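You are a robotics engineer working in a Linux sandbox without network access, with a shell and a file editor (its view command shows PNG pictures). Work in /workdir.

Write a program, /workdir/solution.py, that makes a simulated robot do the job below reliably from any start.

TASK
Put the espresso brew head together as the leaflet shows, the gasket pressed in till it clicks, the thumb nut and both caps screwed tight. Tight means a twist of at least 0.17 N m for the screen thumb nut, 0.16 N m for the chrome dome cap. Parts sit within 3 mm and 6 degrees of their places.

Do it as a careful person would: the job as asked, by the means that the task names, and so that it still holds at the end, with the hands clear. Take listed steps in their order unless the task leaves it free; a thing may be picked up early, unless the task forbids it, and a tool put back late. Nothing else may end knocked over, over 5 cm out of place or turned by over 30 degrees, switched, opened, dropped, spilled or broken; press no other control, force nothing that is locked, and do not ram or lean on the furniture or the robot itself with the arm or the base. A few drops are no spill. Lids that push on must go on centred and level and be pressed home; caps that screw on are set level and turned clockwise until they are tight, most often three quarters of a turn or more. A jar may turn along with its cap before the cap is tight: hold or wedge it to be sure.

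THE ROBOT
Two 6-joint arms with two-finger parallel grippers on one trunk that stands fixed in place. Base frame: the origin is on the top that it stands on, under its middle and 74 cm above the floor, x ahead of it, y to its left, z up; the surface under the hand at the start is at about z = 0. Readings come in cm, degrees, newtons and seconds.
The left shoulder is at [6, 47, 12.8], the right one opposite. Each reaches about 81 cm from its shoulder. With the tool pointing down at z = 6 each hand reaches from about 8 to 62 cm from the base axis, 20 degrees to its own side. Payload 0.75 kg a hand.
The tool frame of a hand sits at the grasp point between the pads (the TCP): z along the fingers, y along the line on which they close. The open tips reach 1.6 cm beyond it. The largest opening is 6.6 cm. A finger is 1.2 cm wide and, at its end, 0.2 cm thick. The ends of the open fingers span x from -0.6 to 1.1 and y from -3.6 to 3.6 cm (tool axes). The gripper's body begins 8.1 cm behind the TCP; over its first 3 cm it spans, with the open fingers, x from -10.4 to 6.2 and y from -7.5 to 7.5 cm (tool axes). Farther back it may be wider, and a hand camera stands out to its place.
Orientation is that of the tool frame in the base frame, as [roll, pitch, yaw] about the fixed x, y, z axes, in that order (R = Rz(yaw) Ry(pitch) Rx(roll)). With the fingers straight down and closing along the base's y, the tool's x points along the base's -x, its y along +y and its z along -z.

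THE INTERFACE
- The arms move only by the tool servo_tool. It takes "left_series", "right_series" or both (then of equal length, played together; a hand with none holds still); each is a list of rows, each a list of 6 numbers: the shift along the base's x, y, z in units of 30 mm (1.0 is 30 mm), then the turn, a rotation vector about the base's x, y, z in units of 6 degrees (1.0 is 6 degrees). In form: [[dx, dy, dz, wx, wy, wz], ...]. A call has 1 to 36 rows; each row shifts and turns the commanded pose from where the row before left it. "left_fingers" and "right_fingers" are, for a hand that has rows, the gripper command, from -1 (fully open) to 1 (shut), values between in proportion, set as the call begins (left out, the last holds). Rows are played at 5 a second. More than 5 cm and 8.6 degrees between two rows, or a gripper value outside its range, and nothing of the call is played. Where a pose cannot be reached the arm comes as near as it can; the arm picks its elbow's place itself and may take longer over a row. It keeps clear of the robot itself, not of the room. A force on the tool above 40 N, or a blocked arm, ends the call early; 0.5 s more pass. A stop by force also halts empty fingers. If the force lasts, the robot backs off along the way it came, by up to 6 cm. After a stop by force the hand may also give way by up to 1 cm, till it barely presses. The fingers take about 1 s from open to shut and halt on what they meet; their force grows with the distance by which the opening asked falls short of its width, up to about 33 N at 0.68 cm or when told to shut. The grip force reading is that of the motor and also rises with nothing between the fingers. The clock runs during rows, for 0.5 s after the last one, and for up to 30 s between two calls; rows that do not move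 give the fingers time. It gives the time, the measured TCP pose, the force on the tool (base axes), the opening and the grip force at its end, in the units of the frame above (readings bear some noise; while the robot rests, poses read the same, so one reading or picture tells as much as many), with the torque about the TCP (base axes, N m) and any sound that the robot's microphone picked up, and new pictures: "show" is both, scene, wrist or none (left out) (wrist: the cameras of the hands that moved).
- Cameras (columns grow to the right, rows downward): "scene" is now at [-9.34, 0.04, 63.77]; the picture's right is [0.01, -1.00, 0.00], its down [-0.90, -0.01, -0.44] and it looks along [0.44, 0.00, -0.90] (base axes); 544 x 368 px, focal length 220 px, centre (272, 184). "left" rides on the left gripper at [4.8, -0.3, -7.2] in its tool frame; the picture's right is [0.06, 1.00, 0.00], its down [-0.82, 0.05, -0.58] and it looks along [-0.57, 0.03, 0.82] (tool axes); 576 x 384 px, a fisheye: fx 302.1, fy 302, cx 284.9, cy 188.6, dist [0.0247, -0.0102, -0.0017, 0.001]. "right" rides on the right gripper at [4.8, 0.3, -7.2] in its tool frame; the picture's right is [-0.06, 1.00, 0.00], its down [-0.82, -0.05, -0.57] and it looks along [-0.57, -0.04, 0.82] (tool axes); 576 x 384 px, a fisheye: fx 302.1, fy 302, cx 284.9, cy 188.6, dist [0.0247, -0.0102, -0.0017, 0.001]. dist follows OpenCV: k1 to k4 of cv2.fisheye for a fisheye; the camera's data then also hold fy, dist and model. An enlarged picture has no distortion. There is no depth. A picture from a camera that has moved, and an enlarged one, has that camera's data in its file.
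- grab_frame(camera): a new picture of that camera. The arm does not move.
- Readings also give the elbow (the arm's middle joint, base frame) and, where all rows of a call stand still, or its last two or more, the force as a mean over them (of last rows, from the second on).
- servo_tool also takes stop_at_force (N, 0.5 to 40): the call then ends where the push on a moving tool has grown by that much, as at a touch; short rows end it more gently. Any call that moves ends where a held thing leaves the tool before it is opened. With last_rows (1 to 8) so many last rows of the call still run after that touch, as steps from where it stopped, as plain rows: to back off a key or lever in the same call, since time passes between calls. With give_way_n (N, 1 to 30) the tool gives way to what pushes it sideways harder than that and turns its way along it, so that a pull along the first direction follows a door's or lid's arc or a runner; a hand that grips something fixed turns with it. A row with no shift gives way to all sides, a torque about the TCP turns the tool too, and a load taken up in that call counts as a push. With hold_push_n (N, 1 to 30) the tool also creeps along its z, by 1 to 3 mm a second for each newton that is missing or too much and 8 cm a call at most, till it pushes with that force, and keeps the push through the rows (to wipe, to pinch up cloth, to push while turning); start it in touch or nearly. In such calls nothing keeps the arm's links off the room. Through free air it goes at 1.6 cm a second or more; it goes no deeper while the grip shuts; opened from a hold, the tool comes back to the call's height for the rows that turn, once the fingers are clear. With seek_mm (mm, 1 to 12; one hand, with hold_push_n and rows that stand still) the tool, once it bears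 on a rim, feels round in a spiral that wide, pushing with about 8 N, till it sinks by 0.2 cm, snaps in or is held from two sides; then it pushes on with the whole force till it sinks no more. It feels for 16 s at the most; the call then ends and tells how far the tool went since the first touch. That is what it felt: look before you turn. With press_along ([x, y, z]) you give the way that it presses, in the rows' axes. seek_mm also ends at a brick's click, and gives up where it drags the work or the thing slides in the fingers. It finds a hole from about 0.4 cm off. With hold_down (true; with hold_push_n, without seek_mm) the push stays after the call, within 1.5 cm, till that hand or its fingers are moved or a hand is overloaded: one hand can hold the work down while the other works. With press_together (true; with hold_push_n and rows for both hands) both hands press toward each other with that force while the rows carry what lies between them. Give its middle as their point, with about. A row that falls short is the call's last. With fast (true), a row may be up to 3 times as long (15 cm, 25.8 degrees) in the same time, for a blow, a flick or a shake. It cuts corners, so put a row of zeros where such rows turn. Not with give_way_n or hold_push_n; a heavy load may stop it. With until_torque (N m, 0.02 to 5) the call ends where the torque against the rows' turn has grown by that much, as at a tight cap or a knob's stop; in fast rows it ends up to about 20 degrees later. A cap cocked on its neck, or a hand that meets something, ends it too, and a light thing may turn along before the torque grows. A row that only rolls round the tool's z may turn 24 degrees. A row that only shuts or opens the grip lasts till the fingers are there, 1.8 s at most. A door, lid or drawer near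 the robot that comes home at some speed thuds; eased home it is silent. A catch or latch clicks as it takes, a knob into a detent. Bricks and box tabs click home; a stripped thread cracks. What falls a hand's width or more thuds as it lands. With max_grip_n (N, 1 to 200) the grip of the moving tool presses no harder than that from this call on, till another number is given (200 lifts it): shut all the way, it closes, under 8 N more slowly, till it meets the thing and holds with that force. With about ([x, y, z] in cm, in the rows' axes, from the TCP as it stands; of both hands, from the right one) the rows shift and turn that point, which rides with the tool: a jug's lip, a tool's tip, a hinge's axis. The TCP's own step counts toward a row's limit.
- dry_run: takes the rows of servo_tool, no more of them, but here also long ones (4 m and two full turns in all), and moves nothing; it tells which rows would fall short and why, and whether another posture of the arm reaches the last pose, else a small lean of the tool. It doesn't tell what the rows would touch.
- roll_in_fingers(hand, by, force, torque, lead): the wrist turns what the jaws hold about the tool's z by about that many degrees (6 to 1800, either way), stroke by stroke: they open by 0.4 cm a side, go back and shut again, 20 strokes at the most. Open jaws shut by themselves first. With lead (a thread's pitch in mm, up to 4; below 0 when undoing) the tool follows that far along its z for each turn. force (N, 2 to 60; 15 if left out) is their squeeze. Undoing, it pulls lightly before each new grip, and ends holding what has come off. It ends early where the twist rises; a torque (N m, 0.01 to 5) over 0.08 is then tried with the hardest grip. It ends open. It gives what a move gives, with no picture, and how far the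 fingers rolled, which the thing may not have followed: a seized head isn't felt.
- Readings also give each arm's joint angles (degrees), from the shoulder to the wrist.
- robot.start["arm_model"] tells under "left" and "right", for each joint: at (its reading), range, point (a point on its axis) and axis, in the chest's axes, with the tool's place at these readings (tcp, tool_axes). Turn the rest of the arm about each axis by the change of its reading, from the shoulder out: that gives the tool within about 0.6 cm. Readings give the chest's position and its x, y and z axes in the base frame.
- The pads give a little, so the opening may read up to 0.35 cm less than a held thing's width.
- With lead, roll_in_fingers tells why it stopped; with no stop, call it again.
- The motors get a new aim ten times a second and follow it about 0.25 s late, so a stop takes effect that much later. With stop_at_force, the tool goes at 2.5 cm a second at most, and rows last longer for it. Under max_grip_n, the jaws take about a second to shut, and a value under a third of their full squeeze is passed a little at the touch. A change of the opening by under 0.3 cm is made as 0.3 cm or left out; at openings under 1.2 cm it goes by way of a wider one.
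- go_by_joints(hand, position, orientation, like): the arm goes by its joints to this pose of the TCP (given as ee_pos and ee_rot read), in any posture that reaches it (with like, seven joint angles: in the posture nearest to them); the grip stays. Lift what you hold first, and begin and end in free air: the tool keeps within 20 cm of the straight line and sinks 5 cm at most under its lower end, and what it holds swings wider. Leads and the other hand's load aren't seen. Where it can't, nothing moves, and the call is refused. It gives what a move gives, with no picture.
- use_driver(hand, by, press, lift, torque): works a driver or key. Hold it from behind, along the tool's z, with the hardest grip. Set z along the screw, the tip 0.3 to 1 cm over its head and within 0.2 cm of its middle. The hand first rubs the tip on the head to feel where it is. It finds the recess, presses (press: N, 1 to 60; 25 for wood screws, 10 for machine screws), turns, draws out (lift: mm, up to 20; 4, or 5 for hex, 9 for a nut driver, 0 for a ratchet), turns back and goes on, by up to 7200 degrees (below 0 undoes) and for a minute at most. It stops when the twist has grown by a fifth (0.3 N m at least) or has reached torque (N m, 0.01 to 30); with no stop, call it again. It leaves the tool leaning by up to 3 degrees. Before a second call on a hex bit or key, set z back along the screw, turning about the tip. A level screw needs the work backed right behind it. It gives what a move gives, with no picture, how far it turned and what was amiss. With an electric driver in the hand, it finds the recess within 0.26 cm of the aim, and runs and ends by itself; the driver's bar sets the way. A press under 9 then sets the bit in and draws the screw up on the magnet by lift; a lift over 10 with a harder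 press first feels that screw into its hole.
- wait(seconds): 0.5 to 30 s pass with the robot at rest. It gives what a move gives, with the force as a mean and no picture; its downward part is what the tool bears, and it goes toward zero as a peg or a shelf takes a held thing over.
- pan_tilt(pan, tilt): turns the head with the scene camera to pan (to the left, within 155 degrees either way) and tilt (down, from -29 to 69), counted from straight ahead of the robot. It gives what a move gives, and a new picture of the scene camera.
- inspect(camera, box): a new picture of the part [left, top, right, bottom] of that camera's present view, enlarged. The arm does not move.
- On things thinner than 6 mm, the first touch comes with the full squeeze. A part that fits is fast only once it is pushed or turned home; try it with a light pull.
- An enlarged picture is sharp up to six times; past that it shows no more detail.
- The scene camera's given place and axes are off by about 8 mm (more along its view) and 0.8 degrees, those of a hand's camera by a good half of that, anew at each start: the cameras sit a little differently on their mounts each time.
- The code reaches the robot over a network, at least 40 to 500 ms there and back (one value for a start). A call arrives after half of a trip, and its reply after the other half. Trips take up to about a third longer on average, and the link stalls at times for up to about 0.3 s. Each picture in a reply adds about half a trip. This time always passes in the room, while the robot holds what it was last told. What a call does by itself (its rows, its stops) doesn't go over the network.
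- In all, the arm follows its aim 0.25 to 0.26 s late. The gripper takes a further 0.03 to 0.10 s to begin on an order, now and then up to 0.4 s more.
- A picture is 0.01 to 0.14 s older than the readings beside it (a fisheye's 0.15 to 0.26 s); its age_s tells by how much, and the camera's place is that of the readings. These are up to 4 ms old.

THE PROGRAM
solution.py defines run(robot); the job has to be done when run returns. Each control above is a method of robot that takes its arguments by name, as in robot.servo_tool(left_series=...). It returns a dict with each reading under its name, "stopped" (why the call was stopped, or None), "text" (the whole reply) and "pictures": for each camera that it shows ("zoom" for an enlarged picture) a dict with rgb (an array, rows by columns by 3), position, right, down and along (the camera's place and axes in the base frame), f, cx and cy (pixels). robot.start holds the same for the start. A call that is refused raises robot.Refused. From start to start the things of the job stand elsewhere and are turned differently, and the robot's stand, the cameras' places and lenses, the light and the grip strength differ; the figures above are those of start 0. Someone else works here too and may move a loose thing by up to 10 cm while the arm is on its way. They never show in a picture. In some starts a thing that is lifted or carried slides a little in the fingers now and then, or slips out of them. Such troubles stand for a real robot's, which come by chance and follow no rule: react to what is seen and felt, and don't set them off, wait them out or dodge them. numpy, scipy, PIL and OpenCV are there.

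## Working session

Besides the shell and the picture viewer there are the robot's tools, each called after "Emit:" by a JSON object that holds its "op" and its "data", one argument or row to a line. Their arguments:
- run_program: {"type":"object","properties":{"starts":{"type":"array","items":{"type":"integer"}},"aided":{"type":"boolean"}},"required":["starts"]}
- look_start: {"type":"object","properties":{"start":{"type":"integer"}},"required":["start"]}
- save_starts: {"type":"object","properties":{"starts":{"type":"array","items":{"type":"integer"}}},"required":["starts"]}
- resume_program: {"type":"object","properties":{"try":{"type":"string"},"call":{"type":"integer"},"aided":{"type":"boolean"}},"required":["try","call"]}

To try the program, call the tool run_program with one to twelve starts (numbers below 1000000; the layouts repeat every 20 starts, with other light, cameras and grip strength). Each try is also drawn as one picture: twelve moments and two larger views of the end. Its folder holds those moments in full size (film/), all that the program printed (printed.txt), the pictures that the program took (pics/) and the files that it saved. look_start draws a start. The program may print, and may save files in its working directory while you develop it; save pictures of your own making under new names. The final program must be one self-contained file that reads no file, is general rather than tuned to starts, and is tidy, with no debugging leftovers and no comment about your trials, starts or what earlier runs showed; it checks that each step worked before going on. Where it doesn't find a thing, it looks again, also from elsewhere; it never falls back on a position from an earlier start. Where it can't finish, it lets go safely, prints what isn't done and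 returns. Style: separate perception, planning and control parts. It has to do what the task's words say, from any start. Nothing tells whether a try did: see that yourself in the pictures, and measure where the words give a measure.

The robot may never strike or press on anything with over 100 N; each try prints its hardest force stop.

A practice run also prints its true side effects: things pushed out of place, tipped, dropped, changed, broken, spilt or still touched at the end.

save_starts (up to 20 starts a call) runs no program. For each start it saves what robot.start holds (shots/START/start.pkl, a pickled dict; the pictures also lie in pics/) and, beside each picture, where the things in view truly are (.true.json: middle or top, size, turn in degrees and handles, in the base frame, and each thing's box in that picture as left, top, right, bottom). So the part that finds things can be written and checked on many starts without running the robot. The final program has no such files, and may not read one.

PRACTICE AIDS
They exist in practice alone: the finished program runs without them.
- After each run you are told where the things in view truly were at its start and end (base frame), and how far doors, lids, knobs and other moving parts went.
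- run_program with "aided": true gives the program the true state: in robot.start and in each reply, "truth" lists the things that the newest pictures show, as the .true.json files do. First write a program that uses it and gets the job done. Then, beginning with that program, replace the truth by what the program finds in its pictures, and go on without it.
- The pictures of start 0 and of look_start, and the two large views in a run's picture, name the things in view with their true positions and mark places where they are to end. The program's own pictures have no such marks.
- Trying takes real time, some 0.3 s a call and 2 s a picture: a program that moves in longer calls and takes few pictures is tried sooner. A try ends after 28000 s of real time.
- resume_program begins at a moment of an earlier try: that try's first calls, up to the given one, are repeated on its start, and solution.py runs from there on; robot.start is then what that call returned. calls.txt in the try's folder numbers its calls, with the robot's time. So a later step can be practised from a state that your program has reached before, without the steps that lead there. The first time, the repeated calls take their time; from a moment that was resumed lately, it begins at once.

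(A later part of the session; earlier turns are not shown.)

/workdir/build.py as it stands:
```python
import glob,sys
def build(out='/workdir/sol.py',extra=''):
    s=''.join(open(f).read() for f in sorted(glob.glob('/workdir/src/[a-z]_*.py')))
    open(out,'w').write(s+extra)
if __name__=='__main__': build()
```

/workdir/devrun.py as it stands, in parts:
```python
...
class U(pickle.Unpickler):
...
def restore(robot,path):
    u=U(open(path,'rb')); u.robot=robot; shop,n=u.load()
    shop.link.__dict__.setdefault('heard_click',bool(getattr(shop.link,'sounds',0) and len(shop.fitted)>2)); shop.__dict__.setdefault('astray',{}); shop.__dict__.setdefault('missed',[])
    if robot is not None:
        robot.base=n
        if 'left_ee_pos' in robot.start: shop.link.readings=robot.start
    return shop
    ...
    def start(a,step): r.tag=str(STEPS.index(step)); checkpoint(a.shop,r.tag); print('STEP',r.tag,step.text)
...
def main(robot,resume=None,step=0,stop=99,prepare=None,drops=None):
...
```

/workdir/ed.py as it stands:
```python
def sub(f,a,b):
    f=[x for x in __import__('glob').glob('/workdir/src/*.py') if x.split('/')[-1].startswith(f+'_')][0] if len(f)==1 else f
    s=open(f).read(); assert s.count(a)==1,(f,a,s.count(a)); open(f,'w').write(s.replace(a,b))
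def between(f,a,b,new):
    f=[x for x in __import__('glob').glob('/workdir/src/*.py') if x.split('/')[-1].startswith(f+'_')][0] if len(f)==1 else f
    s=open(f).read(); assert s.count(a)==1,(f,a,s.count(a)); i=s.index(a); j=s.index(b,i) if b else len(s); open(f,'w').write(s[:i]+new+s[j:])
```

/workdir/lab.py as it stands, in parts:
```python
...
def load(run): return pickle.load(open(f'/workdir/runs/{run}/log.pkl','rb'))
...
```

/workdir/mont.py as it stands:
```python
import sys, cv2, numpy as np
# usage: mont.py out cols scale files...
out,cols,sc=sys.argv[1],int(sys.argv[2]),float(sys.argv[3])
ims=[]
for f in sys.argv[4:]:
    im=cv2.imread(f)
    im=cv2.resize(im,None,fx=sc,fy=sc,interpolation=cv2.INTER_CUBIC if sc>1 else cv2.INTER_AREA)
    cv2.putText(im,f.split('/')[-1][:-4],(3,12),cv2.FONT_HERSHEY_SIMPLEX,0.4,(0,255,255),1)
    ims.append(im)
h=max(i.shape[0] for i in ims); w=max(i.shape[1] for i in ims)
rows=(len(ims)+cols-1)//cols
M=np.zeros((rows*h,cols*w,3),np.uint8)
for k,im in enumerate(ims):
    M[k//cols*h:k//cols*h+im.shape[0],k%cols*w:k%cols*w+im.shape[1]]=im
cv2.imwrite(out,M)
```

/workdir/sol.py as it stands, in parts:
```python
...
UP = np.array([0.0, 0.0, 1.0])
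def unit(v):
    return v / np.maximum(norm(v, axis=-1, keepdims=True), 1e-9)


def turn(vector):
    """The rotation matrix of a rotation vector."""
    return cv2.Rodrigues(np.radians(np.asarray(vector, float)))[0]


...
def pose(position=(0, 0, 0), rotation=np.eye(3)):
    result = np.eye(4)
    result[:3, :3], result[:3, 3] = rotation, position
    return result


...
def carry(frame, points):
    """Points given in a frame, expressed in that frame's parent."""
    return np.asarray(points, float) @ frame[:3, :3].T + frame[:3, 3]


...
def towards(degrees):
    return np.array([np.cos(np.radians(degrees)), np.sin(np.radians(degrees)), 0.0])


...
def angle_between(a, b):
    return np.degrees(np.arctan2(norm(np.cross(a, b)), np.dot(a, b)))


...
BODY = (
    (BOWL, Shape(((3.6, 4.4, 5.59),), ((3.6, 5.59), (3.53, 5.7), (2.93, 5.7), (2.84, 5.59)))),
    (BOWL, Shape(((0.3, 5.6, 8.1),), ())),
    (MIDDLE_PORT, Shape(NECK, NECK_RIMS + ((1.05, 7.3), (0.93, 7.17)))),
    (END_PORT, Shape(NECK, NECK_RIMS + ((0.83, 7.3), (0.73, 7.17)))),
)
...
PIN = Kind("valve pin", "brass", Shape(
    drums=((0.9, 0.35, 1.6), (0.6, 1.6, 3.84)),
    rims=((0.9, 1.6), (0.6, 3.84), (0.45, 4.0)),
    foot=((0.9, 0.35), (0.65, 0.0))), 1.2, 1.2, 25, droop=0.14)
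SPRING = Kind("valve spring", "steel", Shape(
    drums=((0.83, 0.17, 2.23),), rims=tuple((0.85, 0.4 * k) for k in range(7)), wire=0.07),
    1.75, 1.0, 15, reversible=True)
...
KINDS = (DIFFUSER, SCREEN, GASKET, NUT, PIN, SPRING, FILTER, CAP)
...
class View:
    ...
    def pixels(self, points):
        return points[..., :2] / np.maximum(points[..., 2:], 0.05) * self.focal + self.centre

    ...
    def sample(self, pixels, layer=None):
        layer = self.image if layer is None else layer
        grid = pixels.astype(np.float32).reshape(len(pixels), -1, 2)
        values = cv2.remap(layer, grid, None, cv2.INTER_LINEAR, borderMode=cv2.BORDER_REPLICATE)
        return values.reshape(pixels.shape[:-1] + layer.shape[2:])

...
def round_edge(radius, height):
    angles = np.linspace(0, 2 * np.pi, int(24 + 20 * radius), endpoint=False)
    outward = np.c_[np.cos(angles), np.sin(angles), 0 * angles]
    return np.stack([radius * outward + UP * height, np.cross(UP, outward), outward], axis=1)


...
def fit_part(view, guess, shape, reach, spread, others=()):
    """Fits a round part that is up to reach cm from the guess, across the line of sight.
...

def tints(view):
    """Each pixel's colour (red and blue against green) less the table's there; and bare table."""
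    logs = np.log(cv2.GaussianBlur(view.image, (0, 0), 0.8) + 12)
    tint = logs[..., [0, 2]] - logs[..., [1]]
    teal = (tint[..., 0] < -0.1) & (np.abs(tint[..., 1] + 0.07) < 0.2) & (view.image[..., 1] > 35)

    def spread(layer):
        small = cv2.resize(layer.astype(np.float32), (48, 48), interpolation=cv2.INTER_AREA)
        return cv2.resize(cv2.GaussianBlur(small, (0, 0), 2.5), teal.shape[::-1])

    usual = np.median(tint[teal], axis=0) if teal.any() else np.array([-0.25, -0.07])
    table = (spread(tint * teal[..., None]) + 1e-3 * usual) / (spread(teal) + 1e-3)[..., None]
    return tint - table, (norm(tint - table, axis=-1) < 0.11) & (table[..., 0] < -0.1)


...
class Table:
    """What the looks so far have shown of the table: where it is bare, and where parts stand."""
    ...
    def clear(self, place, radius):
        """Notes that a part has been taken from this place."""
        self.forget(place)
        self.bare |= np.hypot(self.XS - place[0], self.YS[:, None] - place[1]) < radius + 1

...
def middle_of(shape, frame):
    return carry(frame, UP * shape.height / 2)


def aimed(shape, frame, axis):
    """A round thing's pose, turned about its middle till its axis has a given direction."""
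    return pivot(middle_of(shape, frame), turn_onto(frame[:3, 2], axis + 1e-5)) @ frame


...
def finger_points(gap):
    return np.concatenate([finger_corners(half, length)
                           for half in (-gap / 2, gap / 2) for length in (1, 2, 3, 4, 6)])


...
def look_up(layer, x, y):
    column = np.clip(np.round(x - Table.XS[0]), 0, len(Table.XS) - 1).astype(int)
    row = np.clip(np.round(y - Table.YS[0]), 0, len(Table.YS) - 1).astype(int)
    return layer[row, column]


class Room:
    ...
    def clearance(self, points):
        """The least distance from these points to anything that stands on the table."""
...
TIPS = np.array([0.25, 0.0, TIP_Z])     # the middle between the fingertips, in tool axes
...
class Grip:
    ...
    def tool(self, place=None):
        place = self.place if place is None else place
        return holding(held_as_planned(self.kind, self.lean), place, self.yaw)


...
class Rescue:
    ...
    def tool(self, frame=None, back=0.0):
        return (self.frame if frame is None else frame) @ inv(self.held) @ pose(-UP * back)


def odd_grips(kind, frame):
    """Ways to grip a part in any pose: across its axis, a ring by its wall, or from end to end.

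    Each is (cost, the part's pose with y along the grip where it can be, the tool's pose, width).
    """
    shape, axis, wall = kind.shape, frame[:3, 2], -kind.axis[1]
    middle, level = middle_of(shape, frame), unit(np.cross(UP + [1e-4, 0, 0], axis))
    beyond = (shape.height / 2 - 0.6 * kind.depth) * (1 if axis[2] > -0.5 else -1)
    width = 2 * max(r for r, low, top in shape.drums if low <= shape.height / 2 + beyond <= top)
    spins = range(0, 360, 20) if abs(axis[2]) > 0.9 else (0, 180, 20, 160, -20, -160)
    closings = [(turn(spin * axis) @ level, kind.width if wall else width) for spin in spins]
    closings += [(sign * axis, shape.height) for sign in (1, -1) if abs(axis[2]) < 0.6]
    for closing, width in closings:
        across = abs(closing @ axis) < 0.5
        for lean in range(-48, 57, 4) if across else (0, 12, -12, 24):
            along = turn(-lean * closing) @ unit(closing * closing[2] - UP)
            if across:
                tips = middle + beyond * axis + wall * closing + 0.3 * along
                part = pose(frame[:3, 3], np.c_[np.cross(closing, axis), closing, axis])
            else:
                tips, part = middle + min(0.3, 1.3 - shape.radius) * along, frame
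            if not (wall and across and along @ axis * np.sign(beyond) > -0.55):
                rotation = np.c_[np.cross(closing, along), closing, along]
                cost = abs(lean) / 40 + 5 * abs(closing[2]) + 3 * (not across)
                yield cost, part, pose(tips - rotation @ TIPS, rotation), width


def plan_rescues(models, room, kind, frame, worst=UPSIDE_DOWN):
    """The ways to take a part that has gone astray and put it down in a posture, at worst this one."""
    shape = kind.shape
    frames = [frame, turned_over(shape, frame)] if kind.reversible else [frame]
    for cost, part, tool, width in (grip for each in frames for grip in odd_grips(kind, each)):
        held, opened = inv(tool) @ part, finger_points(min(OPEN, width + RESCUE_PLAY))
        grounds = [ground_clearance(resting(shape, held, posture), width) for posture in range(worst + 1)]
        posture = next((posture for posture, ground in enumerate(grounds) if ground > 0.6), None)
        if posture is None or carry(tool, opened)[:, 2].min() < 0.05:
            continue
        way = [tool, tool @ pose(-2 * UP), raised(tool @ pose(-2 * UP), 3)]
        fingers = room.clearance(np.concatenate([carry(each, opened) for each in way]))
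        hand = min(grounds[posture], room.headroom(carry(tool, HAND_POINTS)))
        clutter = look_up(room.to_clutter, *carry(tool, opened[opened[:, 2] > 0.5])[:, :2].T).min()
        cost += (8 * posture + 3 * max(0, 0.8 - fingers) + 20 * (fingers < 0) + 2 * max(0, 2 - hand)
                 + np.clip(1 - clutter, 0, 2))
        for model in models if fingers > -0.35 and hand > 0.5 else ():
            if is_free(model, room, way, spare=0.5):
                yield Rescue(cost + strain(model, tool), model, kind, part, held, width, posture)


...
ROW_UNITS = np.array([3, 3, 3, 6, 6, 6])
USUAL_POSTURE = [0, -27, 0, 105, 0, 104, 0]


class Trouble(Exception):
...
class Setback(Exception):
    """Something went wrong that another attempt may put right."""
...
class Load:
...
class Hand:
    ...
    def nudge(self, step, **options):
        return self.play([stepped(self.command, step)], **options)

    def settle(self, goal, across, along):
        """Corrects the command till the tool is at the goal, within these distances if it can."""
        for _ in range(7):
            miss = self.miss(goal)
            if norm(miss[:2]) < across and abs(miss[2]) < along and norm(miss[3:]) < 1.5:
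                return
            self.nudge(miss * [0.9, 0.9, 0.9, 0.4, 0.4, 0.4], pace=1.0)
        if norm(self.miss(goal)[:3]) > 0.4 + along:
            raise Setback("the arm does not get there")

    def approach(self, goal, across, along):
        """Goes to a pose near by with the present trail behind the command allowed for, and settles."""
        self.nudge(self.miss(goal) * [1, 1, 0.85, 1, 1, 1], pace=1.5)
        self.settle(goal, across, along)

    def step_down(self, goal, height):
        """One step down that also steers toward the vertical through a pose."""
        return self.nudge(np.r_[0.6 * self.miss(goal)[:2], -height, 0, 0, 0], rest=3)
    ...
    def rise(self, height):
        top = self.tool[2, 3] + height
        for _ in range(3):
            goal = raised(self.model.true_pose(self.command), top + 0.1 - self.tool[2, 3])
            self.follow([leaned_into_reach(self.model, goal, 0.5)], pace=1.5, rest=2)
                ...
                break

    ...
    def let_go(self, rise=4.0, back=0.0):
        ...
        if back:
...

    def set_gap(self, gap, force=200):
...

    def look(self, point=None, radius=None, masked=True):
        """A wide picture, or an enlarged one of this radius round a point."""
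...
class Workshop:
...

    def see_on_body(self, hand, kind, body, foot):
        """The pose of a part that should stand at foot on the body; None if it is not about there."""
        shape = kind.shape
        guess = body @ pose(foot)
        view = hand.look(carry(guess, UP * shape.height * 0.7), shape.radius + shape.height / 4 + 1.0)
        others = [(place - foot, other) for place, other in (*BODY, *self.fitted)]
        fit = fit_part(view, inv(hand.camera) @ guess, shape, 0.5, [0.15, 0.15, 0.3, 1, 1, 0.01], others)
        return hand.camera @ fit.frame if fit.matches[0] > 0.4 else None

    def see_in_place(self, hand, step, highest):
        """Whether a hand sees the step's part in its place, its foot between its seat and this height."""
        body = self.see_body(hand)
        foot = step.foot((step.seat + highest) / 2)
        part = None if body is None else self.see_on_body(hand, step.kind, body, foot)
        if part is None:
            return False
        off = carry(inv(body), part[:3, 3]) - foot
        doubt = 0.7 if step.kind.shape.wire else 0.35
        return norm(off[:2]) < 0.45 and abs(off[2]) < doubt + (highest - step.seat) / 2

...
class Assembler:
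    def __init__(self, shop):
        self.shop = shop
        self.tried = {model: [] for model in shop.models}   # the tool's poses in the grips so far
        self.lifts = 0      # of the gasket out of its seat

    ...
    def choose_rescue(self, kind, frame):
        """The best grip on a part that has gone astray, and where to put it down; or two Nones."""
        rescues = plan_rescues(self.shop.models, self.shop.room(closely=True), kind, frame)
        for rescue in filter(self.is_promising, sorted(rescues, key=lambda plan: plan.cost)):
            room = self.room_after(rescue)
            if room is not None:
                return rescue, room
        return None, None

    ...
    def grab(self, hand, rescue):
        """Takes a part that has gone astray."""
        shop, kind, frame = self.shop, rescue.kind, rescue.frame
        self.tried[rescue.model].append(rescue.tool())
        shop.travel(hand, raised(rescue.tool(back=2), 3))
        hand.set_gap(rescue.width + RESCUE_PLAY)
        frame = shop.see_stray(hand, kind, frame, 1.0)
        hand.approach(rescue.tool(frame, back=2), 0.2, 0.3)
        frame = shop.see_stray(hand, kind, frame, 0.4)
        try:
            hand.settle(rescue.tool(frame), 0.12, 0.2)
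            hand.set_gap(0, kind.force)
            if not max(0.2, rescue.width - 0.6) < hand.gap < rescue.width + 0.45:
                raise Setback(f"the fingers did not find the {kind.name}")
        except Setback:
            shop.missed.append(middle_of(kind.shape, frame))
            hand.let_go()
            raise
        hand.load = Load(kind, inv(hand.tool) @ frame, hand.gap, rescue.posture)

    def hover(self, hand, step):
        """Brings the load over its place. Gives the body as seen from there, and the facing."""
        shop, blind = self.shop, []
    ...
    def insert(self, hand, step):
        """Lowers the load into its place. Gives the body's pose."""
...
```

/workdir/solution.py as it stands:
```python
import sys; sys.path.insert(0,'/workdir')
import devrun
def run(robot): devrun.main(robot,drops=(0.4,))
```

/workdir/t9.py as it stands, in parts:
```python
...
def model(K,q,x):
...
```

```bash
cd /workdir && python3 mont.py /tmp/m.png 4 0.6 runs/063_start33/own/{518,522,548,551}.png && awk '/STEP 4/,0' runs/063_start33/printed.txt | grep -v '!!' | cut -c1-180 | sed -n 48,90p; cat runs/063_start33/own/../calls.txt | sed -n 505,514p | cut -c1-150
```

```text
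505 904.2 s servo_tool
506 904.4 s inspect
507 905.0 s dry_run
508 908.0 s servo_tool
509 909.9 s servo_tool
510 914.1 s servo_tool
511 916.8 s wait
512 917.0 s dry_run
513 917.2 s dry_run
514 919.3 s servo_tool[ WARN:0@0.010] global loadsave.cpp:275 findDecoder imread_('runs/063_start33/own/518.png'): can't open/read file: check file path/integrity
Traceback (most recent call last):
  File "/workdir/mont.py", line 7, in <module>
    im=cv2.resize(im,None,fx=sc,fy=sc,interpolation=cv2.INTER_CUBIC if sc>1 else cv2.INTER_AREA)
cv2.error: OpenCV(4.12.0) /io/opencv/modules/imgproc/src/resize.cpp:4208: error: (-215:Assertion failed) !ssize.empty() in function 'resize'
```

```bash
cd /workdir && ls runs/063_start33/own | awk -F. '$1>510 && $1<560' | tr '\n' ' '; awk '/STEP 4/,0' runs/063_start33/printed.txt | grep -v '!!' | cut -c1-180 | sed -n 40,75p;  python3 mont.py /tmp/m.png 4 0.6 $(ls runs/063_start33/own/5{1,2,3,4,5}*.png | sed -n '1p;2p;3p;4p;7p;8p')
```

```text
516.png 521.png 526.png 531.png 536.png 542.png 548.png 551.png   723 suspects False [[23.0, -31.0], [38.0, -25.0], [21.0, -13.0]]
  739 examine [ 38.1  -25.32   1.1 ] 1.02 [ 38.2  -25.41   0.3 ] tilt 81 yaw 43 T[22.1, -31.2] z[-0.7, 2.3] tilt97 yaw-54.0 cpu 171
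  754 examine [ 20.75 -13.43   2.9 ] 0.94 [ 21.98 -13.97   2.43] tilt 94 yaw 95 T[22.1, -31.2] z[-0.7, 2.3] tilt97 yaw-54.0 cpu 180
  769 examine [ 26.51 -17.86   7.4 ] 1.18 [ 24.98 -17.81   6.96] tilt 160 yaw 95 T[22.1, -31.2] z[-0.7, 2.3] tilt97 yaw-54.0 cpu 194
  784 examine [ 32.79 -17.36   6.8 ] 0.00 None T[22.1, -31.2] z[-0.7, 2.3] tilt97 yaw-54.0 cpu 221
  826 suspects True [[23.0, -31.0], [27.0, -33.0], [38.0, -25.0], [34.0, -10.0], [25.0, -37.0], [28.0, -11.0], [4.0, 5.0], [45.0, -12.0]]
  844 examine [ 26.81 -33.01   1.1 ] 0.89 [ 24.98 -34.43   0.84] tilt 149 yaw -4 T[22.1, -31.2] z[-0.7, 2.3] tilt97 yaw-54.0 cpu 233
  860 examine [ 34.16 -10.22   1.1 ] 0.41 [ 33.73 -11.54   2.73] tilt 95 yaw -80 T[22.1, -31.2] z[-0.7, 2.3] tilt97 yaw-54.0 cpu 243
  876 examine [ 24.65 -36.5    1.1 ] 0.76 [ 24.49 -34.9    2.47] tilt 22 yaw -59 T[22.1, -31.2] z[-0.7, 2.3] tilt97 yaw-54.0 cpu 252
  892 examine [ 28.29 -11.3    1.18] 0.46 [ 28.33 -13.     0.33] tilt 75 yaw 95 T[22.1, -31.2] z[-0.7, 2.3] tilt97 yaw-54.0 cpu 262
  892 examine [3.59 5.34 1.1 ] 0.00 None T[22.1, -31.2] z[-0.7, 2.3] tilt97 yaw-54.0 cpu 262
  892 examine [ 44.95 -12.39   1.1 ] 0.00 None T[22.1, -31.2] z[-0.7, 2.3] tilt97 yaw-54.0 cpu 263
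  892 TRACKED valve pin [ 24.98 -17.81   6.96] tilt 160 yaw 95
 894 grab right valve pin cost 11.9 width 1.8 -> posture 1 stance [ 35.13  57.36   9.2   37.44 -22.24 -17.02] cpu 274
  898 stray 0.41 [ 25.11 -17.42   7.7 ] tilt 160 yaw 97 T[22.1, -31.2] z[-0.7, 2.3] tilt97 yaw-54.0
  901 stray 0.33 [ 24.96 -17.35   7.75] tilt 160 yaw 97 T[22.1, -31.2] z[-0.7, 2.3] tilt97 yaw-54.0
   setback in grab : the fingers did not find the valve pin
Setback: the fingers did not find the valve pin.
  922 suspects False [[22.0, -31.0], [38.0, -25.0], [21.0, -13.0]]
  938 examine [ 38.11 -25.33   1.1 ] 1.12 [ 38.2  -25.21   0.12] tilt 83 yaw -134 T[22.1, -31.2] z[-0.7, 2.3] tilt97 yaw-54.0 cpu 286
  953 examine [ 20.95 -13.43   2.9 ] 1.03 [ 21.88 -13.87   2.65] tilt 94 yaw 94 T[22.1, -31.2] z[-0.7, 2.3] tilt97 yaw-54.0 cpu 296
  968 examine [ 26.51 -17.86   7.4 ] 1.13 [ 25.15 -17.95   6.86] tilt 165 yaw 10 T[22.1, -31.2] z[-0.7, 2.3] tilt97 yaw-54.0 cpu 311
  983 examine [ 32.79 -17.36   6.8 ] 0.00 None T[22.1, -31.2] z[-0.7, 2.3] tilt97 yaw-54.0 cpu 337
  1025 suspects True [[23.0, -31.0], [38.0, -25.0], [34.0, -10.0], [25.0, -37.0], [3.0, 5.0], [28.0, -11.0], [5.0, 3.0], [19.0, -31.0]]
  1043 examine [ 33.97 -10.24   1.1 ] 0.47 [ 34.27 -11.36   2.29] tilt 100 yaw -85 T[22.1, -31.2] z[-0.7, 2.3] tilt97 yaw-54.0 cpu 350
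  1059 examine [ 24.61 -36.58   1.1 ] 0.75 [ 24.66 -34.98   2.68] tilt 22 yaw -57 T[22.1, -31.2] z[-0.7, 2.3] tilt97 yaw-54.0 cpu 359
  1059 examine [3.36 5.41 1.1 ] 0.00 None T[22.1, -31.2] z[-0.7, 2.3] tilt97 yaw-54.0 cpu 360
  1075 examine [ 28.35 -11.36   1.18] 0.50 [ 28.48 -13.23   1.15] tilt 76 yaw 95 T[22.1, -31.2] z[-0.7, 2.3] tilt97 yaw-54.0 cpu 369
  1075 examine [4.89 2.53 1.1 ] 0.00 None T[22.1, -31.2] z[-0.7, 2.3] tilt97 yaw-54.0 cpu 370
  1091 examine [ 18.75 -31.18   1.1 ] 0.95 [ 18.08 -31.03   0.24] tilt 157 yaw 57 T[22.1, -31.2] z[-0.7, 2.3] tilt97 yaw-54.0 cpu 379
  1091 TRACKED valve pin [ 25.15 -17.95   6.86] tilt 165 yaw 10
 1093 grab right valve pin cost 12.3 width 1.8 -> posture 1 stance [ 35.19  55.92   9.07 -46.34 -22.09  23.15] cpu 390
  1097 stray 0.38 [ 25.47 -17.77   7.  ] tilt 165 yaw 10 T[22.1, -31.2] z[-0.7, 2.3] tilt97 yaw-54.0
  1100 stray 0.41 [ 25.65 -17.92   7.57] tilt 165 yaw 8 T[22.1, -31.2] z[-0.7, 2.3] tilt97 yaw-54.0
   setback in grab : the fingers did not find the valve pin
Setback: the fingers did not find the valve pin.
```

View /tmp/m.png

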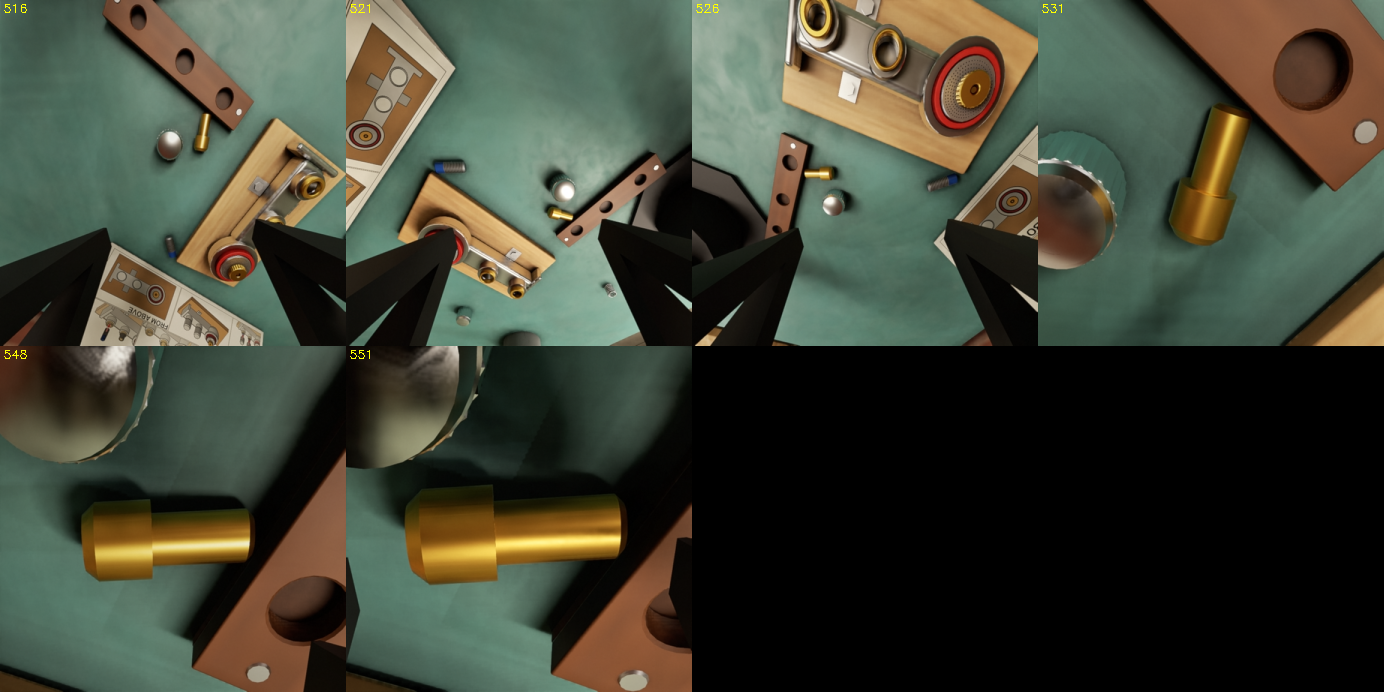

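```bash
cd /workdir && cat > /tmp/t.py <<'EOF'
import sys; sys.path.insert(0,'/workdir')
import devrun
from sol import *
shop=devrun.restore(None,'runs/063_start33/ck_4.pkl')
shop.table.clear(np.array([27.14,-43.8,0]),.9)
ax=unit(towards(-154)-0.14*UP)
frame=aimed(PIN.shape,pose(np.array([21.71,-31.26,0.85])-UP*2),ax)
room=shop.room(closely=True)
print([(p.round(1),s.radius) for p,s in room.parts])
R=sorted(plan_rescues(shop.models,room,PIN,frame),key=lambda r:r.cost)
for r in R[:25]:
    t=r.tool(); op=finger_points(r.width+1.2)
    print('%.1f'%r.cost,r.model.side,r.width,r.posture,t[:3,3],'lean %.0f'%angle_between(t[:3,2],-UP),'fing %.2f'%room.clearance(carry(t,op)),'clut %.1f'%look_up(room.to_clutter,*carry(t,op[op[:,2]>.5])[:,:2].T).min())
print(len(R))
x0,y0=np.searchsorted(Table.XS,14),np.searchsorted(Table.YS,-38)
for row in shop.table.bare[y0:y0+14,x0:x0+16][::-1]: print(''.join('.' if b else '#' for b in row))
EOF
python3 /tmp/t.py
```

```text
[(array([19.3, -0.3,  0. ]), 1.59), (array([ 30.7, -29.7,   0. ]), 0.7), (array([ 25., -34.,   0.]), 1.59), (array([27.6, 23.5,  0. ]), 0.83), (array([ 45.9, -10.4,   0. ]), 0.83), (array([ 10.2, -15.5,   0. ]), 0.83), (array([  1.4, -27.5,   0. ]), 0.83), (array([4. , 3.9, 0. ]), 0.83), (array([ 18.4, -29.5,   0. ]), 1.59), (array([21. ,  1.8,  0. ]), 1.59), (array([ 17. , -25.8,   0. ]), 1.19), (array([70. , 46.8,  0. ]), 0.83), (array([ 24.7, -36.5,   0. ]), 0.83), (array([ 15.7, -21.7,   0. ]), 0.83), (array([48.7,  3.1,  0. ]), 2.2), (array([4.2, 0.1, 0. ]), 1.59), (array([-1.6, -0.9,  0. ]), 2.2), (array([10.9, 28.4,  0. ]), 0.9), (array([ 27.8, -10. ,   0. ]), 1.19), (array([57.9,  7.3,  0. ]), 2.2), (array([39.4,  5.1,  0. ]), 1.59), (array([16.2, 51.1,  0. ]), 0.9)]
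14.1 right 4.0 1 [ 21.56 -31.36   2.16] lean 14 fing 0.77 clut -2.0
14.6 right 4.0 1 [ 21.78 -31.8    2.06] lean 14 fing 0.61 clut -2.0
14.6 right 4.0 1 [ 21.66 -31.56   2.14] lean 8 fing 0.50 clut -2.0
15.4 right 4.0 1 [ 21.44 -31.11   2.14] lean 8 fing 0.22 clut -2.0
16.3 right 4.0 1 [ 21.53 -31.32   2.16] lean 14 fing 0.02 clut -2.0
36.2 right 1.2 1 [ 21.38 -31.42   1.64] lean 32 fing -0.30 clut -1.0
39.3 right 4.0 1 [ 21.33 -30.87   2.06] lean 14 fing -0.23 clut -2.0
7
...##...........
................
................
................
..####..........
..####..........
..####..........
..####..........
..####..........
..####.....#....
..####..........
..####..........
..####..........
..####..........
```

```bash
cd /workdir && cat > /tmp/t.py <<'EOF'
import glob,pickle,os,numpy as np
np.set_printoptions(precision=1,suppress=True,linewidth=200)
A=[]
for d in sorted(glob.glob('runs/0[3-6]*_start*')):
    if not os.path.exists(d+'/log.pkl'): continue
    try: L=pickle.load(open(d+'/log.pkl','rb'))
    except Exception: continue
    for i,l in enumerate(L):
        if l['name']=='servo_tool' and 'nudge<settle' in l['tag']:
            s='left' if 'left_series' in l['args'] else 'right'
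            if 'nudge<settle' not in L[i-1]['tag']: free=L[i-1]['state'][s+'_contact_force'][2]
            A.append((l['reply'][s+'_contact_force'][2],l['reply'][s+'_contact_force'][2]-free,d[5:],l['n'],l['tag'].split('settle<')[1][:24],bool(l['reply']['stopped'])))
a=np.array([x[:2] for x in A]); print(len(a),np.percentile(a,[0.1,1,50,90,99,99.5],axis=0).T)
for x in sorted([x for x in A if x[2]!='063_start33'],key=lambda x:-x[0])[:16]: print('%.1f %.1f'%x[:2],*x[2:])
print([x[:2] for x in A if x[2]=='063_start33' and x[5]][:8])
EOF
python3 /tmp/t.py
```

```text
Traceback (most recent call last):
  File "/tmp/t.py", line 12, in <module>
    A.append((l['reply'][s+'_contact_force'][2],l['reply'][s+'_contact_force'][2]-free,d[5:],l['n'],l['tag'].split('settle<')[1][:24],bool(l['reply']['stopped'])))
                                                                                                    ~~~~~~~~~~~~~~~~~~~~~~~~~^^^
IndexError: list index out of range
```

```bash
cd /workdir && sed -i "s/l\['tag'\].split('settle<')\[1\]\[:24\]/l['tag'].split('settle')[1][:24]/" /tmp/t.py && python3 /tmp/t.py
```

```text
8056 [[ -3.6  -2.7   0.7   2.    7.3  14.5]
 [-11.4  -4.3  -0.2   1.2   5.9  10. ]]
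36.6 35.1 040_start71 1346 <grab<retrieve<fetch<do< False
35.9 23.3 048_start53 2295 <approach<over_ring<pres False
34.7 31.7 048_start53 864 <approach<over_ring<pres False
33.1 25.3 048_start53 2259 <approach<over_ring<pres False
32.7 31.3 040_start71 1516 <grab<retrieve<fetch<do< False
32.2 12.0 048_start53 1390 <approach<over_ring<pres False
32.2 18.3 048_start53 2034 <approach<over_ring<pres False
32.0 29.0 048_start53 863 <approach<over_ring<pres False
31.3 11.1 048_start53 1393 <approach<over_ring<pres False
31.0 23.2 048_start53 2258 <approach<over_ring<pres False
29.0 16.4 048_start53 2294 <approach<over_ring<pres False
28.9 25.9 048_start53 862 <approach<over_ring<pres False
28.8 8.6 048_start53 1396 <approach<over_ring<pres False
28.3 14.4 048_start53 2039 <approach<over_ring<pres False
27.6 26.2 040_start71 1515 <grab<retrieve<fetch<do< False
27.3 25.4 040_start67 1163 <grab<retrieve<fetch<do< False
[(6.6, 5.3999999999999995), (6.3, 5.1), (4.4, 3.2), (2.5, 1.3), (5.6, 4.3999999999999995), (5.3, 4.1), (1.8, 0.6000000000000001), (6.4, 3.9000000000000004)]
```

```bash
cd /workdir && cat >> /tmp/t.py <<'EOF'
print('---')
from collections import defaultdict
D=defaultdict(list)
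for x in A:
    if x[0]>9 and x[2]!='063_start33': D[(x[2],x[4][:18])].append(round(x[0]))
for k,v in D.items(): print(k,v[:14])
EOF
python3 /tmp/t.py | sed -n '/---/,$p'
```

```text
---
('032_start1', '<regrip<screw<do') [14]
('039_start63', '<grab<retrieve<fet') [10]
('040_start67', '<grab<retrieve<fet') [15, 20, 22, 27, 12, 18, 13, 18]
('040_start71', '<grab<retrieve<fet') [10, 11, 10, 10, 9, 9, 22, 23, 24, 37, 10, 20, 28, 33]
('048_start53', '<approach<over_rin') [9, 17, 24, 29, 32, 35, 32, 13, 31, 14, 29, 21, 32, 13]
('054_start53', '<approach') [20, 18]
('058_start2', '<grab<retrieve<fet') [10]
('063_start30', '<grab<retrieve<fet') [9, 12, 12, 12, 15]
('063_start32', '<grab<retrieve<fet') [11, 11]
```

```bash
cd /workdir && cat > /tmp/e.py <<'EOF'
from ed import *
between('h','    def settle(self','    def approach(self','''    def settle(self, goal, across, along):
        """Corrects the command till the tool is at the goal, within these distances if it can.

        It goes by short steps, and no farther once it bears on something.
        """
        for _ in range(7 + int(norm(self.miss(goal)[:3]) / STRIDE)):
            miss = self.miss(goal)
            if norm(miss[:2]) < across and abs(miss[2]) < along and norm(miss[3:]) < 1.5:
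                return
            step = np.r_[miss[:3] * min(0.9, STRIDE / (norm(miss[:3]) + 1e-6)), 0.4 * miss[3:]]
            if self.nudge(step, pace=1.0)["stopped"] or self.push > BUMP:
                self.nudge(np.r_[UP * 0.3, 0, 0, 0])
                break
        if norm(self.miss(goal)[:3]) > 0.4 + along:
            raise Setback("the arm does not get there")

''')
sub('h','''USUAL_POSTURE = [0, -27, 0, 105, 0, 104, 0]
''','''USUAL_POSTURE = [0, -27, 0, 105, 0, 104, 0]
STRIDE, BUMP = 0.5, 15      # near things: the longest step in cm, and the push in N that ends a move
''')
sub('j','''        self.lifts = 0 ''','''        self.blocked = []   # the grips on stray parts in which the fingers met something else
        self.lifts = 0 ''')
between('j','        rescues = plan_rescues(self.shop.models, self.shop.room(closely=True)','            room = self.room_after','''        def cost(rescue):
            return rescue.cost + 30 * sum(same_footing(rescue.tool(), other) for other in self.blocked)

        rescues = plan_rescues(self.shop.models, self.shop.room(closely=True), kind, frame)
        for rescue in filter(self.is_promising, sorted(rescues, key=cost)):
''')
between('j','''        try:
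            hand.settle(rescue.tool(frame)''','        hand.load = Load(kind, inv(hand.tool) @ frame','''        try:
            hand.settle(rescue.tool(frame), 0.12, 0.2)
        except Setback:
            self.blocked.append(rescue.tool(frame))
            hand.rise(4)
            raise
        hand.set_gap(0, kind.force)
        if not max(0.2, rescue.width - 0.6) < hand.gap < rescue.width + 0.45:
            shop.missed.append(middle_of(kind.shape, frame))
            hand.let_go()
            raise Setback(f"the fingers did not find the {kind.name}")
''')
between('g','def odd_grips(','def plan_rescues(','''def same_footing(tool, other):
    """Whether the fingers come down at about the same two places in both poses."""
    return norm(carry(tool, TIPS) - carry(other, TIPS)) < 1.2 and abs(tool[:3, 1] @ other[:3, 1]) > 0.9


def pinches(kind, frame):
    """Where to pinch a part in any pose: across its axis, a ring by its wall, or from end to end.

    Each is (cost, the direction of closing, how far along the axis from the middle, width).
    """
    shape, axis, wall = kind.shape, frame[:3, 2], -kind.axis[1]
    level = unit(np.cross(UP + [1e-4, 0, 0], axis))
    to_end = (shape.height / 2 - 0.6 * kind.depth) * (1 if axis[2] > -0.5 else -1)
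    lies = abs(axis[2]) < 0.6
    for cost, beyond in ((0, to_end), (2, -to_end))[:2 if lies and to_end > 0.5 else 1]:
        width = 2 * max(r for r, low, top in shape.drums if low <= shape.height / 2 + beyond <= top)
        for spin in range(0, 360, 20) if abs(axis[2]) > 0.9 else (0, 180, 20, 160, -20, -160):
            yield cost, turn(spin * axis) @ level, beyond, kind.width if wall else width
    for sign in (1, -1) if lies else ():
        yield 3, sign * axis, 0.0, shape.height


def odd_grips(kind, frame):
    """Ways to grip a part in any pose.

    Each is (cost, the part's pose with y along the grip where it can be, the tool's pose, width).
    """
    shape, axis, wall = kind.shape, frame[:3, 2], -kind.axis[1]
    middle = middle_of(shape, frame)
    for extra, closing, beyond, width in pinches(kind, frame):
        across = abs(closing @ axis) < 0.5
        for lean in range(-48, 57, 4) if across else (0, 12, -12, 24):
            along = turn(-lean * closing) @ unit(closing * closing[2] - UP)
            if across:
                tips = middle + beyond * axis + wall * closing + 0.3 * along
                part = pose(frame[:3, 3], np.c_[np.cross(closing, axis), closing, axis])
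            else:
                tips, part = middle + min(0.3, 1.3 - shape.radius) * along, frame
            if not (wall and across and along @ axis * np.sign(beyond) > -0.55):
                rotation = np.c_[np.cross(closing, along), closing, along]
                cost = extra + abs(lean) / 40 + 5 * abs(closing[2])
                yield cost, part, pose(tips - rotation @ TIPS, rotation), width


''')
sub('g','+ np.clip(1 - clutter, 0, 2))','+ 2 * np.clip(1 - clutter, 0, 3))')
between('i','    def see_on_body(','    def see_in_place(','''    def see_on_body(self, hand, kind, body, foot, least=0.4):
        """The pose of a part that should stand at foot on the body; None if it matches less there."""
        shape = kind.shape
        guess = body @ pose(foot)
        view = hand.look(carry(guess, UP * shape.height * 0.7), shape.radius + shape.height / 4 + 1.0)
        others = [(place - foot, other) for place, other in (*BODY, *self.fitted)]
        fit = fit_part(view, inv(hand.camera) @ guess, shape, 0.5, [0.15, 0.15, 0.3, 1, 1, 0.01], others)
        there = fit.matches[0] > least and (not shape.wire or shows_steel_coil(view, fit.frame, shape))
        return hand.camera @ fit.frame if there else None

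''')
sub('i','self.see_on_body(hand, step.kind, body, foot)','self.see_on_body(hand, step.kind, body, foot, 0.5)')
sub('d','''def tints(view):''','''def shows_steel_coil(view, frame, shape):
    """Whether a coil's top turn is grey: the edges of the brass round it match its own too well."""
    radius, _, top = shape.drums[0]
    turn_points = round_edge(radius - shape.wire, top - shape.wire)[:, 0]
    red, _, blue = np.log(view.sample(view.pixels(carry(frame, turn_points))) + 12).T
    return np.percentile(red - blue, 25) < 0.5


def tints(view):''')
EOF
PYTHONPATH=. python3 /tmp/e.py && python3 build.py && cat > /tmp/t.py <<'EOF'
import sys,time; sys.path.insert(0,'/workdir')
import devrun
from sol import *
shop=devrun.restore(None,'runs/063_start33/ck_4.pkl')
shop.table.clear(np.array([27.14,-43.8,0]),.9)
ax=unit(towards(-154)-0.14*UP)
frame=aimed(PIN.shape,pose(np.array([21.71,-31.26,0.85])-UP*2),ax)
room=shop.room(closely=True)
t=time.time()
R=sorted(plan_rescues(shop.models,room,PIN,frame),key=lambda r:r.cost); print(time.time()-t)
for r in R[:12]:
    t=r.tool(); op=finger_points(r.width+1.2)
    print('%.1f'%r.cost,r.model.side,r.width,r.posture,t[:3,3],'lean %.0f'%angle_between(t[:3,2],-UP),'fing %.2f'%room.clearance(carry(t,op)),'clut %.1f'%look_up(room.to_clutter,*carry(t,op[op[:,2]>.5])[:,:2].T).min())
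print(len(R))
for k in KINDS: print(k.name,round(k.shape.height/2-.6*k.depth,2))
EOF
python3 /tmp/t.py
```

```text
1.5679819583892822
12.5 right 1.8 1 [ 23.31 -30.48   2.25] lean 12 fing 0.06 clut 2.0
12.6 right 1.8 1 [ 23.39 -30.44   2.21] lean 16 fing 0.07 clut 2.0
15.3 right 1.8 1 [ 22.99 -30.17   2.23] lean 20 fing 0.49 clut 2.0
15.3 right 1.8 1 [ 22.45 -30.4    2.25] lean 20 fing 0.50 clut 2.0
15.3 right 1.8 1 [ 22.91 -30.2    2.25] lean 20 fing 0.51 clut 2.0
15.3 right 1.8 1 [ 22.82 -30.23   2.26] lean 20 fing 0.52 clut 2.0
15.4 right 1.8 1 [ 22.53 -30.36   2.26] lean 20 fing 0.49 clut 2.0
15.4 right 1.8 1 [ 22.73 -30.27   2.27] lean 21 fing 0.54 clut 2.0
15.5 right 1.8 1 [ 22.61 -30.32   2.27] lean 21 fing 0.47 clut 2.0
15.6 right 1.8 1 [ 23.08 -30.15   2.21] lean 21 fing 0.47 clut 2.0
15.7 right 1.8 1 [ 22.7  -30.28   2.27] lean 23 fing 0.45 clut 2.0
15.7 right 1.8 1 [ 22.37 -30.44   2.23] lean 20 fing 0.39 clut 2.0
43
brass diffuser 0.26
shower screen 0.19
group gasket 0.39
thumb nut 0.16
valve pin 1.28
valve spring 0.6
jet filter 1.34
dome cap 0.47
```

```bash
cd /workdir && awk '/STEP 5/,/STEP 6/' runs/063_start30/printed.txt | cut -c1-170 | head -14; grep -E '^54[3-6] ' runs/063_start30/calls.txt; cat tmp/flip_solution.py | head -20
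```

```text
STEP 5 spring over the pin
 528 take right valve spring [ 27.88 -24.7    0.  ]  twist -15 lean 0 cost 2.8
  533 part 0.68 [ 28.  -24.8  -0. ] T[27.6, -24.9] z[0.0, 2.4] tilt0
  536 part 0.70 [ 27.99 -24.8   -0.01] T[27.6, -24.9] z[0.0, 2.4] tilt0
  540 load 0.56 gap 1.65 top [0.28 0.01 0.42] axis [ 0.1 -0.1] foot [ 27.94 -24.83  -0.01] T[27.6, -24.9] z[0.0, 2.4] tilt0
   !! call 543 play<follow<insert<do ['heard: thud']
 545 INJECT way valve spring [22.57  0.7  13.97]
Setback: the valve spring has gone astray.
  552 body [0.92 0.75] [131, 1451] [22.83  3.09 -0.06] yaw -102.8 tilt 0.1 T[22.6, 2.9] z[0.0, 8.1] tilt0 yaw-103.0
  553 onbody 0.52 [ 0.1  -0.18 -0.61] at 6.70 tilt 0.5 T[34.4, -4.7] z[0.0, 1.7] tilt90 yaw148.0
  558 body [0.92 0.78] [143, 1346] [22.81  3.16 -0.05] yaw -102.9 tilt 0.5 T[22.6, 2.9] z[0.0, 8.1] tilt0 yaw-103.0
  559 onbody 0.41 [ 0.23 -0.15 -0.05] at 6.70 tilt 0.3 T[34.4, -4.7] z[0.0, 1.7] tilt90 yaw148.0
  564 body [0.92 0.79] [160, 1467] [22.8   3.05 -0.06] yaw -102.9 tilt 0.3 T[22.6, 2.9] z[0.0, 8.1] tilt0 yaw-103.0
  565 onbody 0.45 [-0.45  0.24  0.07] at 6.70 tilt 0.7 T[34.4, -4.7] z[0.0, 1.7] tilt90 yaw148.0
543 945.8 s servo_tool
544 950.0 s servo_tool
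545 952.6 s wait
546 953.1 s dry_run
import sys; sys.path.insert(0,'/workdir')
import devrun
from devrun import *
def prepare(r,shop,a):
    a.do(STEPS[0]); a.do(STEPS[1])
    place=shop.places(GASKET)[0]
    shop.astray[GASKET]=turned_over(GASKET.shape,pose(place))
    print('FLIP INJECTED',place)
def run(robot): devrun.main(robot,resume=None,step=2,stop=4,prepare=prepare)
```

```bash
cd /workdir && cat > solution.py <<'EOF'
import sys; sys.path.insert(0,'/workdir')
import devrun
from devrun import *
def run(robot):
    first=robot.start['time_s']<930
    name,step,call,kind,was,at=(('063_start33',4,511,PIN,(27.14,-43.8,0),(29.21,-30.11,12.86)) if first else ('063_start30',5,545,SPRING,(28,-24.8,0),(22.57,.7,13.97)))
    def prepare(r,shop,a):
        r.base=call
        for h in shop.hands: h.command=h.reading; h.load=None
        shop.at_work=shop.hands[1]; shop.table.clear(np.array(was,float),.9); shop.astray[kind]=pose(at)
    devrun.main(robot,resume=name,step=step,stop=step+2,prepare=prepare)
EOF
cp -r src tmp/bk/src_064
```

```text
(no output)
```

Emit:
{"op": "resume_program", "data": {
  "try": "063_start33",
  "call": 511,
  "aided": true
}}

```text
start 33: the program ran to its end; ended at 1278 s after 224 calls; force stops 0; side effects: none; picture: runs/064_start33/film.png
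truly, at the start (base frame, cm): brew head body middle [27.2, -17.6, 4.1], turned -174.0 degrees; brass diffuser middle [22.0, 5.7, 0.8], turned 26.0 degrees; shower screen middle [35.0, -5.1, 0.6], turned 19.0 degrees; brass valve pin middle [27.1, -44.0, 2.0], turned 141.0 degrees; valve spring middle [1.1, -27.6, 1.2], turned 56.0 degrees; blue jet filter middle [30.7, -29.9, 2.0], turned -179.0 degrees; group gasket middle [25.7, 21.0, 0.8], turned -123.0 degrees; screen thumb nut middle [6.2, 23.5, 0.7], turned 28.0 degrees; chrome dome cap middle [18.8, -0.6, 1.7], turned -20.0 degrees; chrome dome cap middle [25.0, -34.2, 1.7], turned -65.0 degrees; leaflet middle [54.3, -14.4, 13.3], turned -95.0 degrees
truly, at the end (base frame, cm): brew head body middle [27.2, -17.9, 4.1], turned -175.0 degrees; brass diffuser middle [32.6, -17.4, 6.0], turned 0.0 degrees; shower screen middle [32.7, -17.5, 6.4], turned 10.0 degrees; brass valve pin middle [25.0, -18.1, 7.0], turned -4.0 degrees; valve spring middle [25.0, -18.1, 7.8], turned 11.0 degrees; blue jet filter middle [38.0, -25.6, 0.7], turned 134.0 degrees; group gasket middle [32.7, -17.5, 6.0], turned 90.0 degrees; screen thumb nut middle [32.7, -17.5, 7.7], turned 26.0 degrees; chrome dome cap middle [18.8, -0.6, 1.7], turned -20.0 degrees; chrome dome cap middle [25.0, -34.2, 1.7], turned -65.0 degrees
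                                                                                                                                                                                                                                                                                                                                                                                                                                                                                                                                                                                                                                                                                                                                                                                                                                                                                                                                                                                                                                                                                                                                                                                                                                                                                                                                                                                                                                                                                                                                                                                                                                                                                                                                                                                                                                                                                                                                                                                                                                                                                                                                                                                                                                                                                                                                                                                                                                                                                                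                                                                          
calls 735 pics 40 cpu 53
```

Emit:
{"op": "resume_program", "data": {
  "try": "063_start30",
  "call": 545,
  "aided": true
}}

```text
start 30: the program ran to its end; ended at 1405 s after 268 calls; force stops 0; side effects: none; picture: runs/065_start30/film.png
truly, at the start (base frame, cm): brew head body middle [22.6, 2.8, 4.1], turned -103.0 degrees; brass diffuser middle [22.6, 26.2, 0.8], turned -162.0 degrees; shower screen middle [15.1, 24.4, 0.6], turned -108.0 degrees; brass valve pin middle [28.7, -34.2, 2.0], turned 132.0 degrees; valve spring middle [27.6, -24.9, 1.2], turned -178.0 degrees; blue jet filter middle [32.8, -15.2, 2.0], turned 18.0 degrees; group gasket middle [41.6, 39.8, 0.8], turned -68.0 degrees; screen thumb nut middle [45.3, -2.4, 0.7], turned 58.0 degrees; chrome dome cap middle [42.7, -36.9, 1.7], turned 42.0 degrees; chrome dome cap middle [5.6, -21.8, 1.7], turned 85.0 degrees; leaflet middle [60.9, 9.5, 13.3], turned -86.0 degrees
truly, at the end (base frame, cm): brew head body middle [22.6, 2.9, 4.1], turned -103.0 degrees; brass diffuser middle [23.8, 8.3, 6.0], turned -132.0 degrees; shower screen middle [23.8, 8.3, 6.4], turned -107.0 degrees; brass valve pin middle [22.1, 0.8, 7.0], turned 174.0 degrees; valve spring middle [22.1, 0.8, 7.8], turned -161.0 degrees; blue jet filter middle [20.8, -4.9, 7.0], turned 38.0 degrees; group gasket middle [23.8, 8.3, 6.0], turned -170.0 degrees; chrome dome cap middle [42.7, -36.9, 1.7], turned 42.0 degrees; chrome dome cap middle [5.6, -21.8, 1.7], turned 85.0 degrees
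                                                                                                                                                                                                                                                                                                                                                                                                                                                                                                                                                                                                                                                                                                                                                                                                                                                                                                                                                                                                                                                                                                                                                                                                                                                                                                                                                                                                                                                                                                                                                                                                                                                                                                                                                                                                                                                                                                                                                                                                                                                                                                                                                                                                                                                                                                                                                                                                                                                                                                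                                                                          
calls 813 pics 51 cpu 83
```

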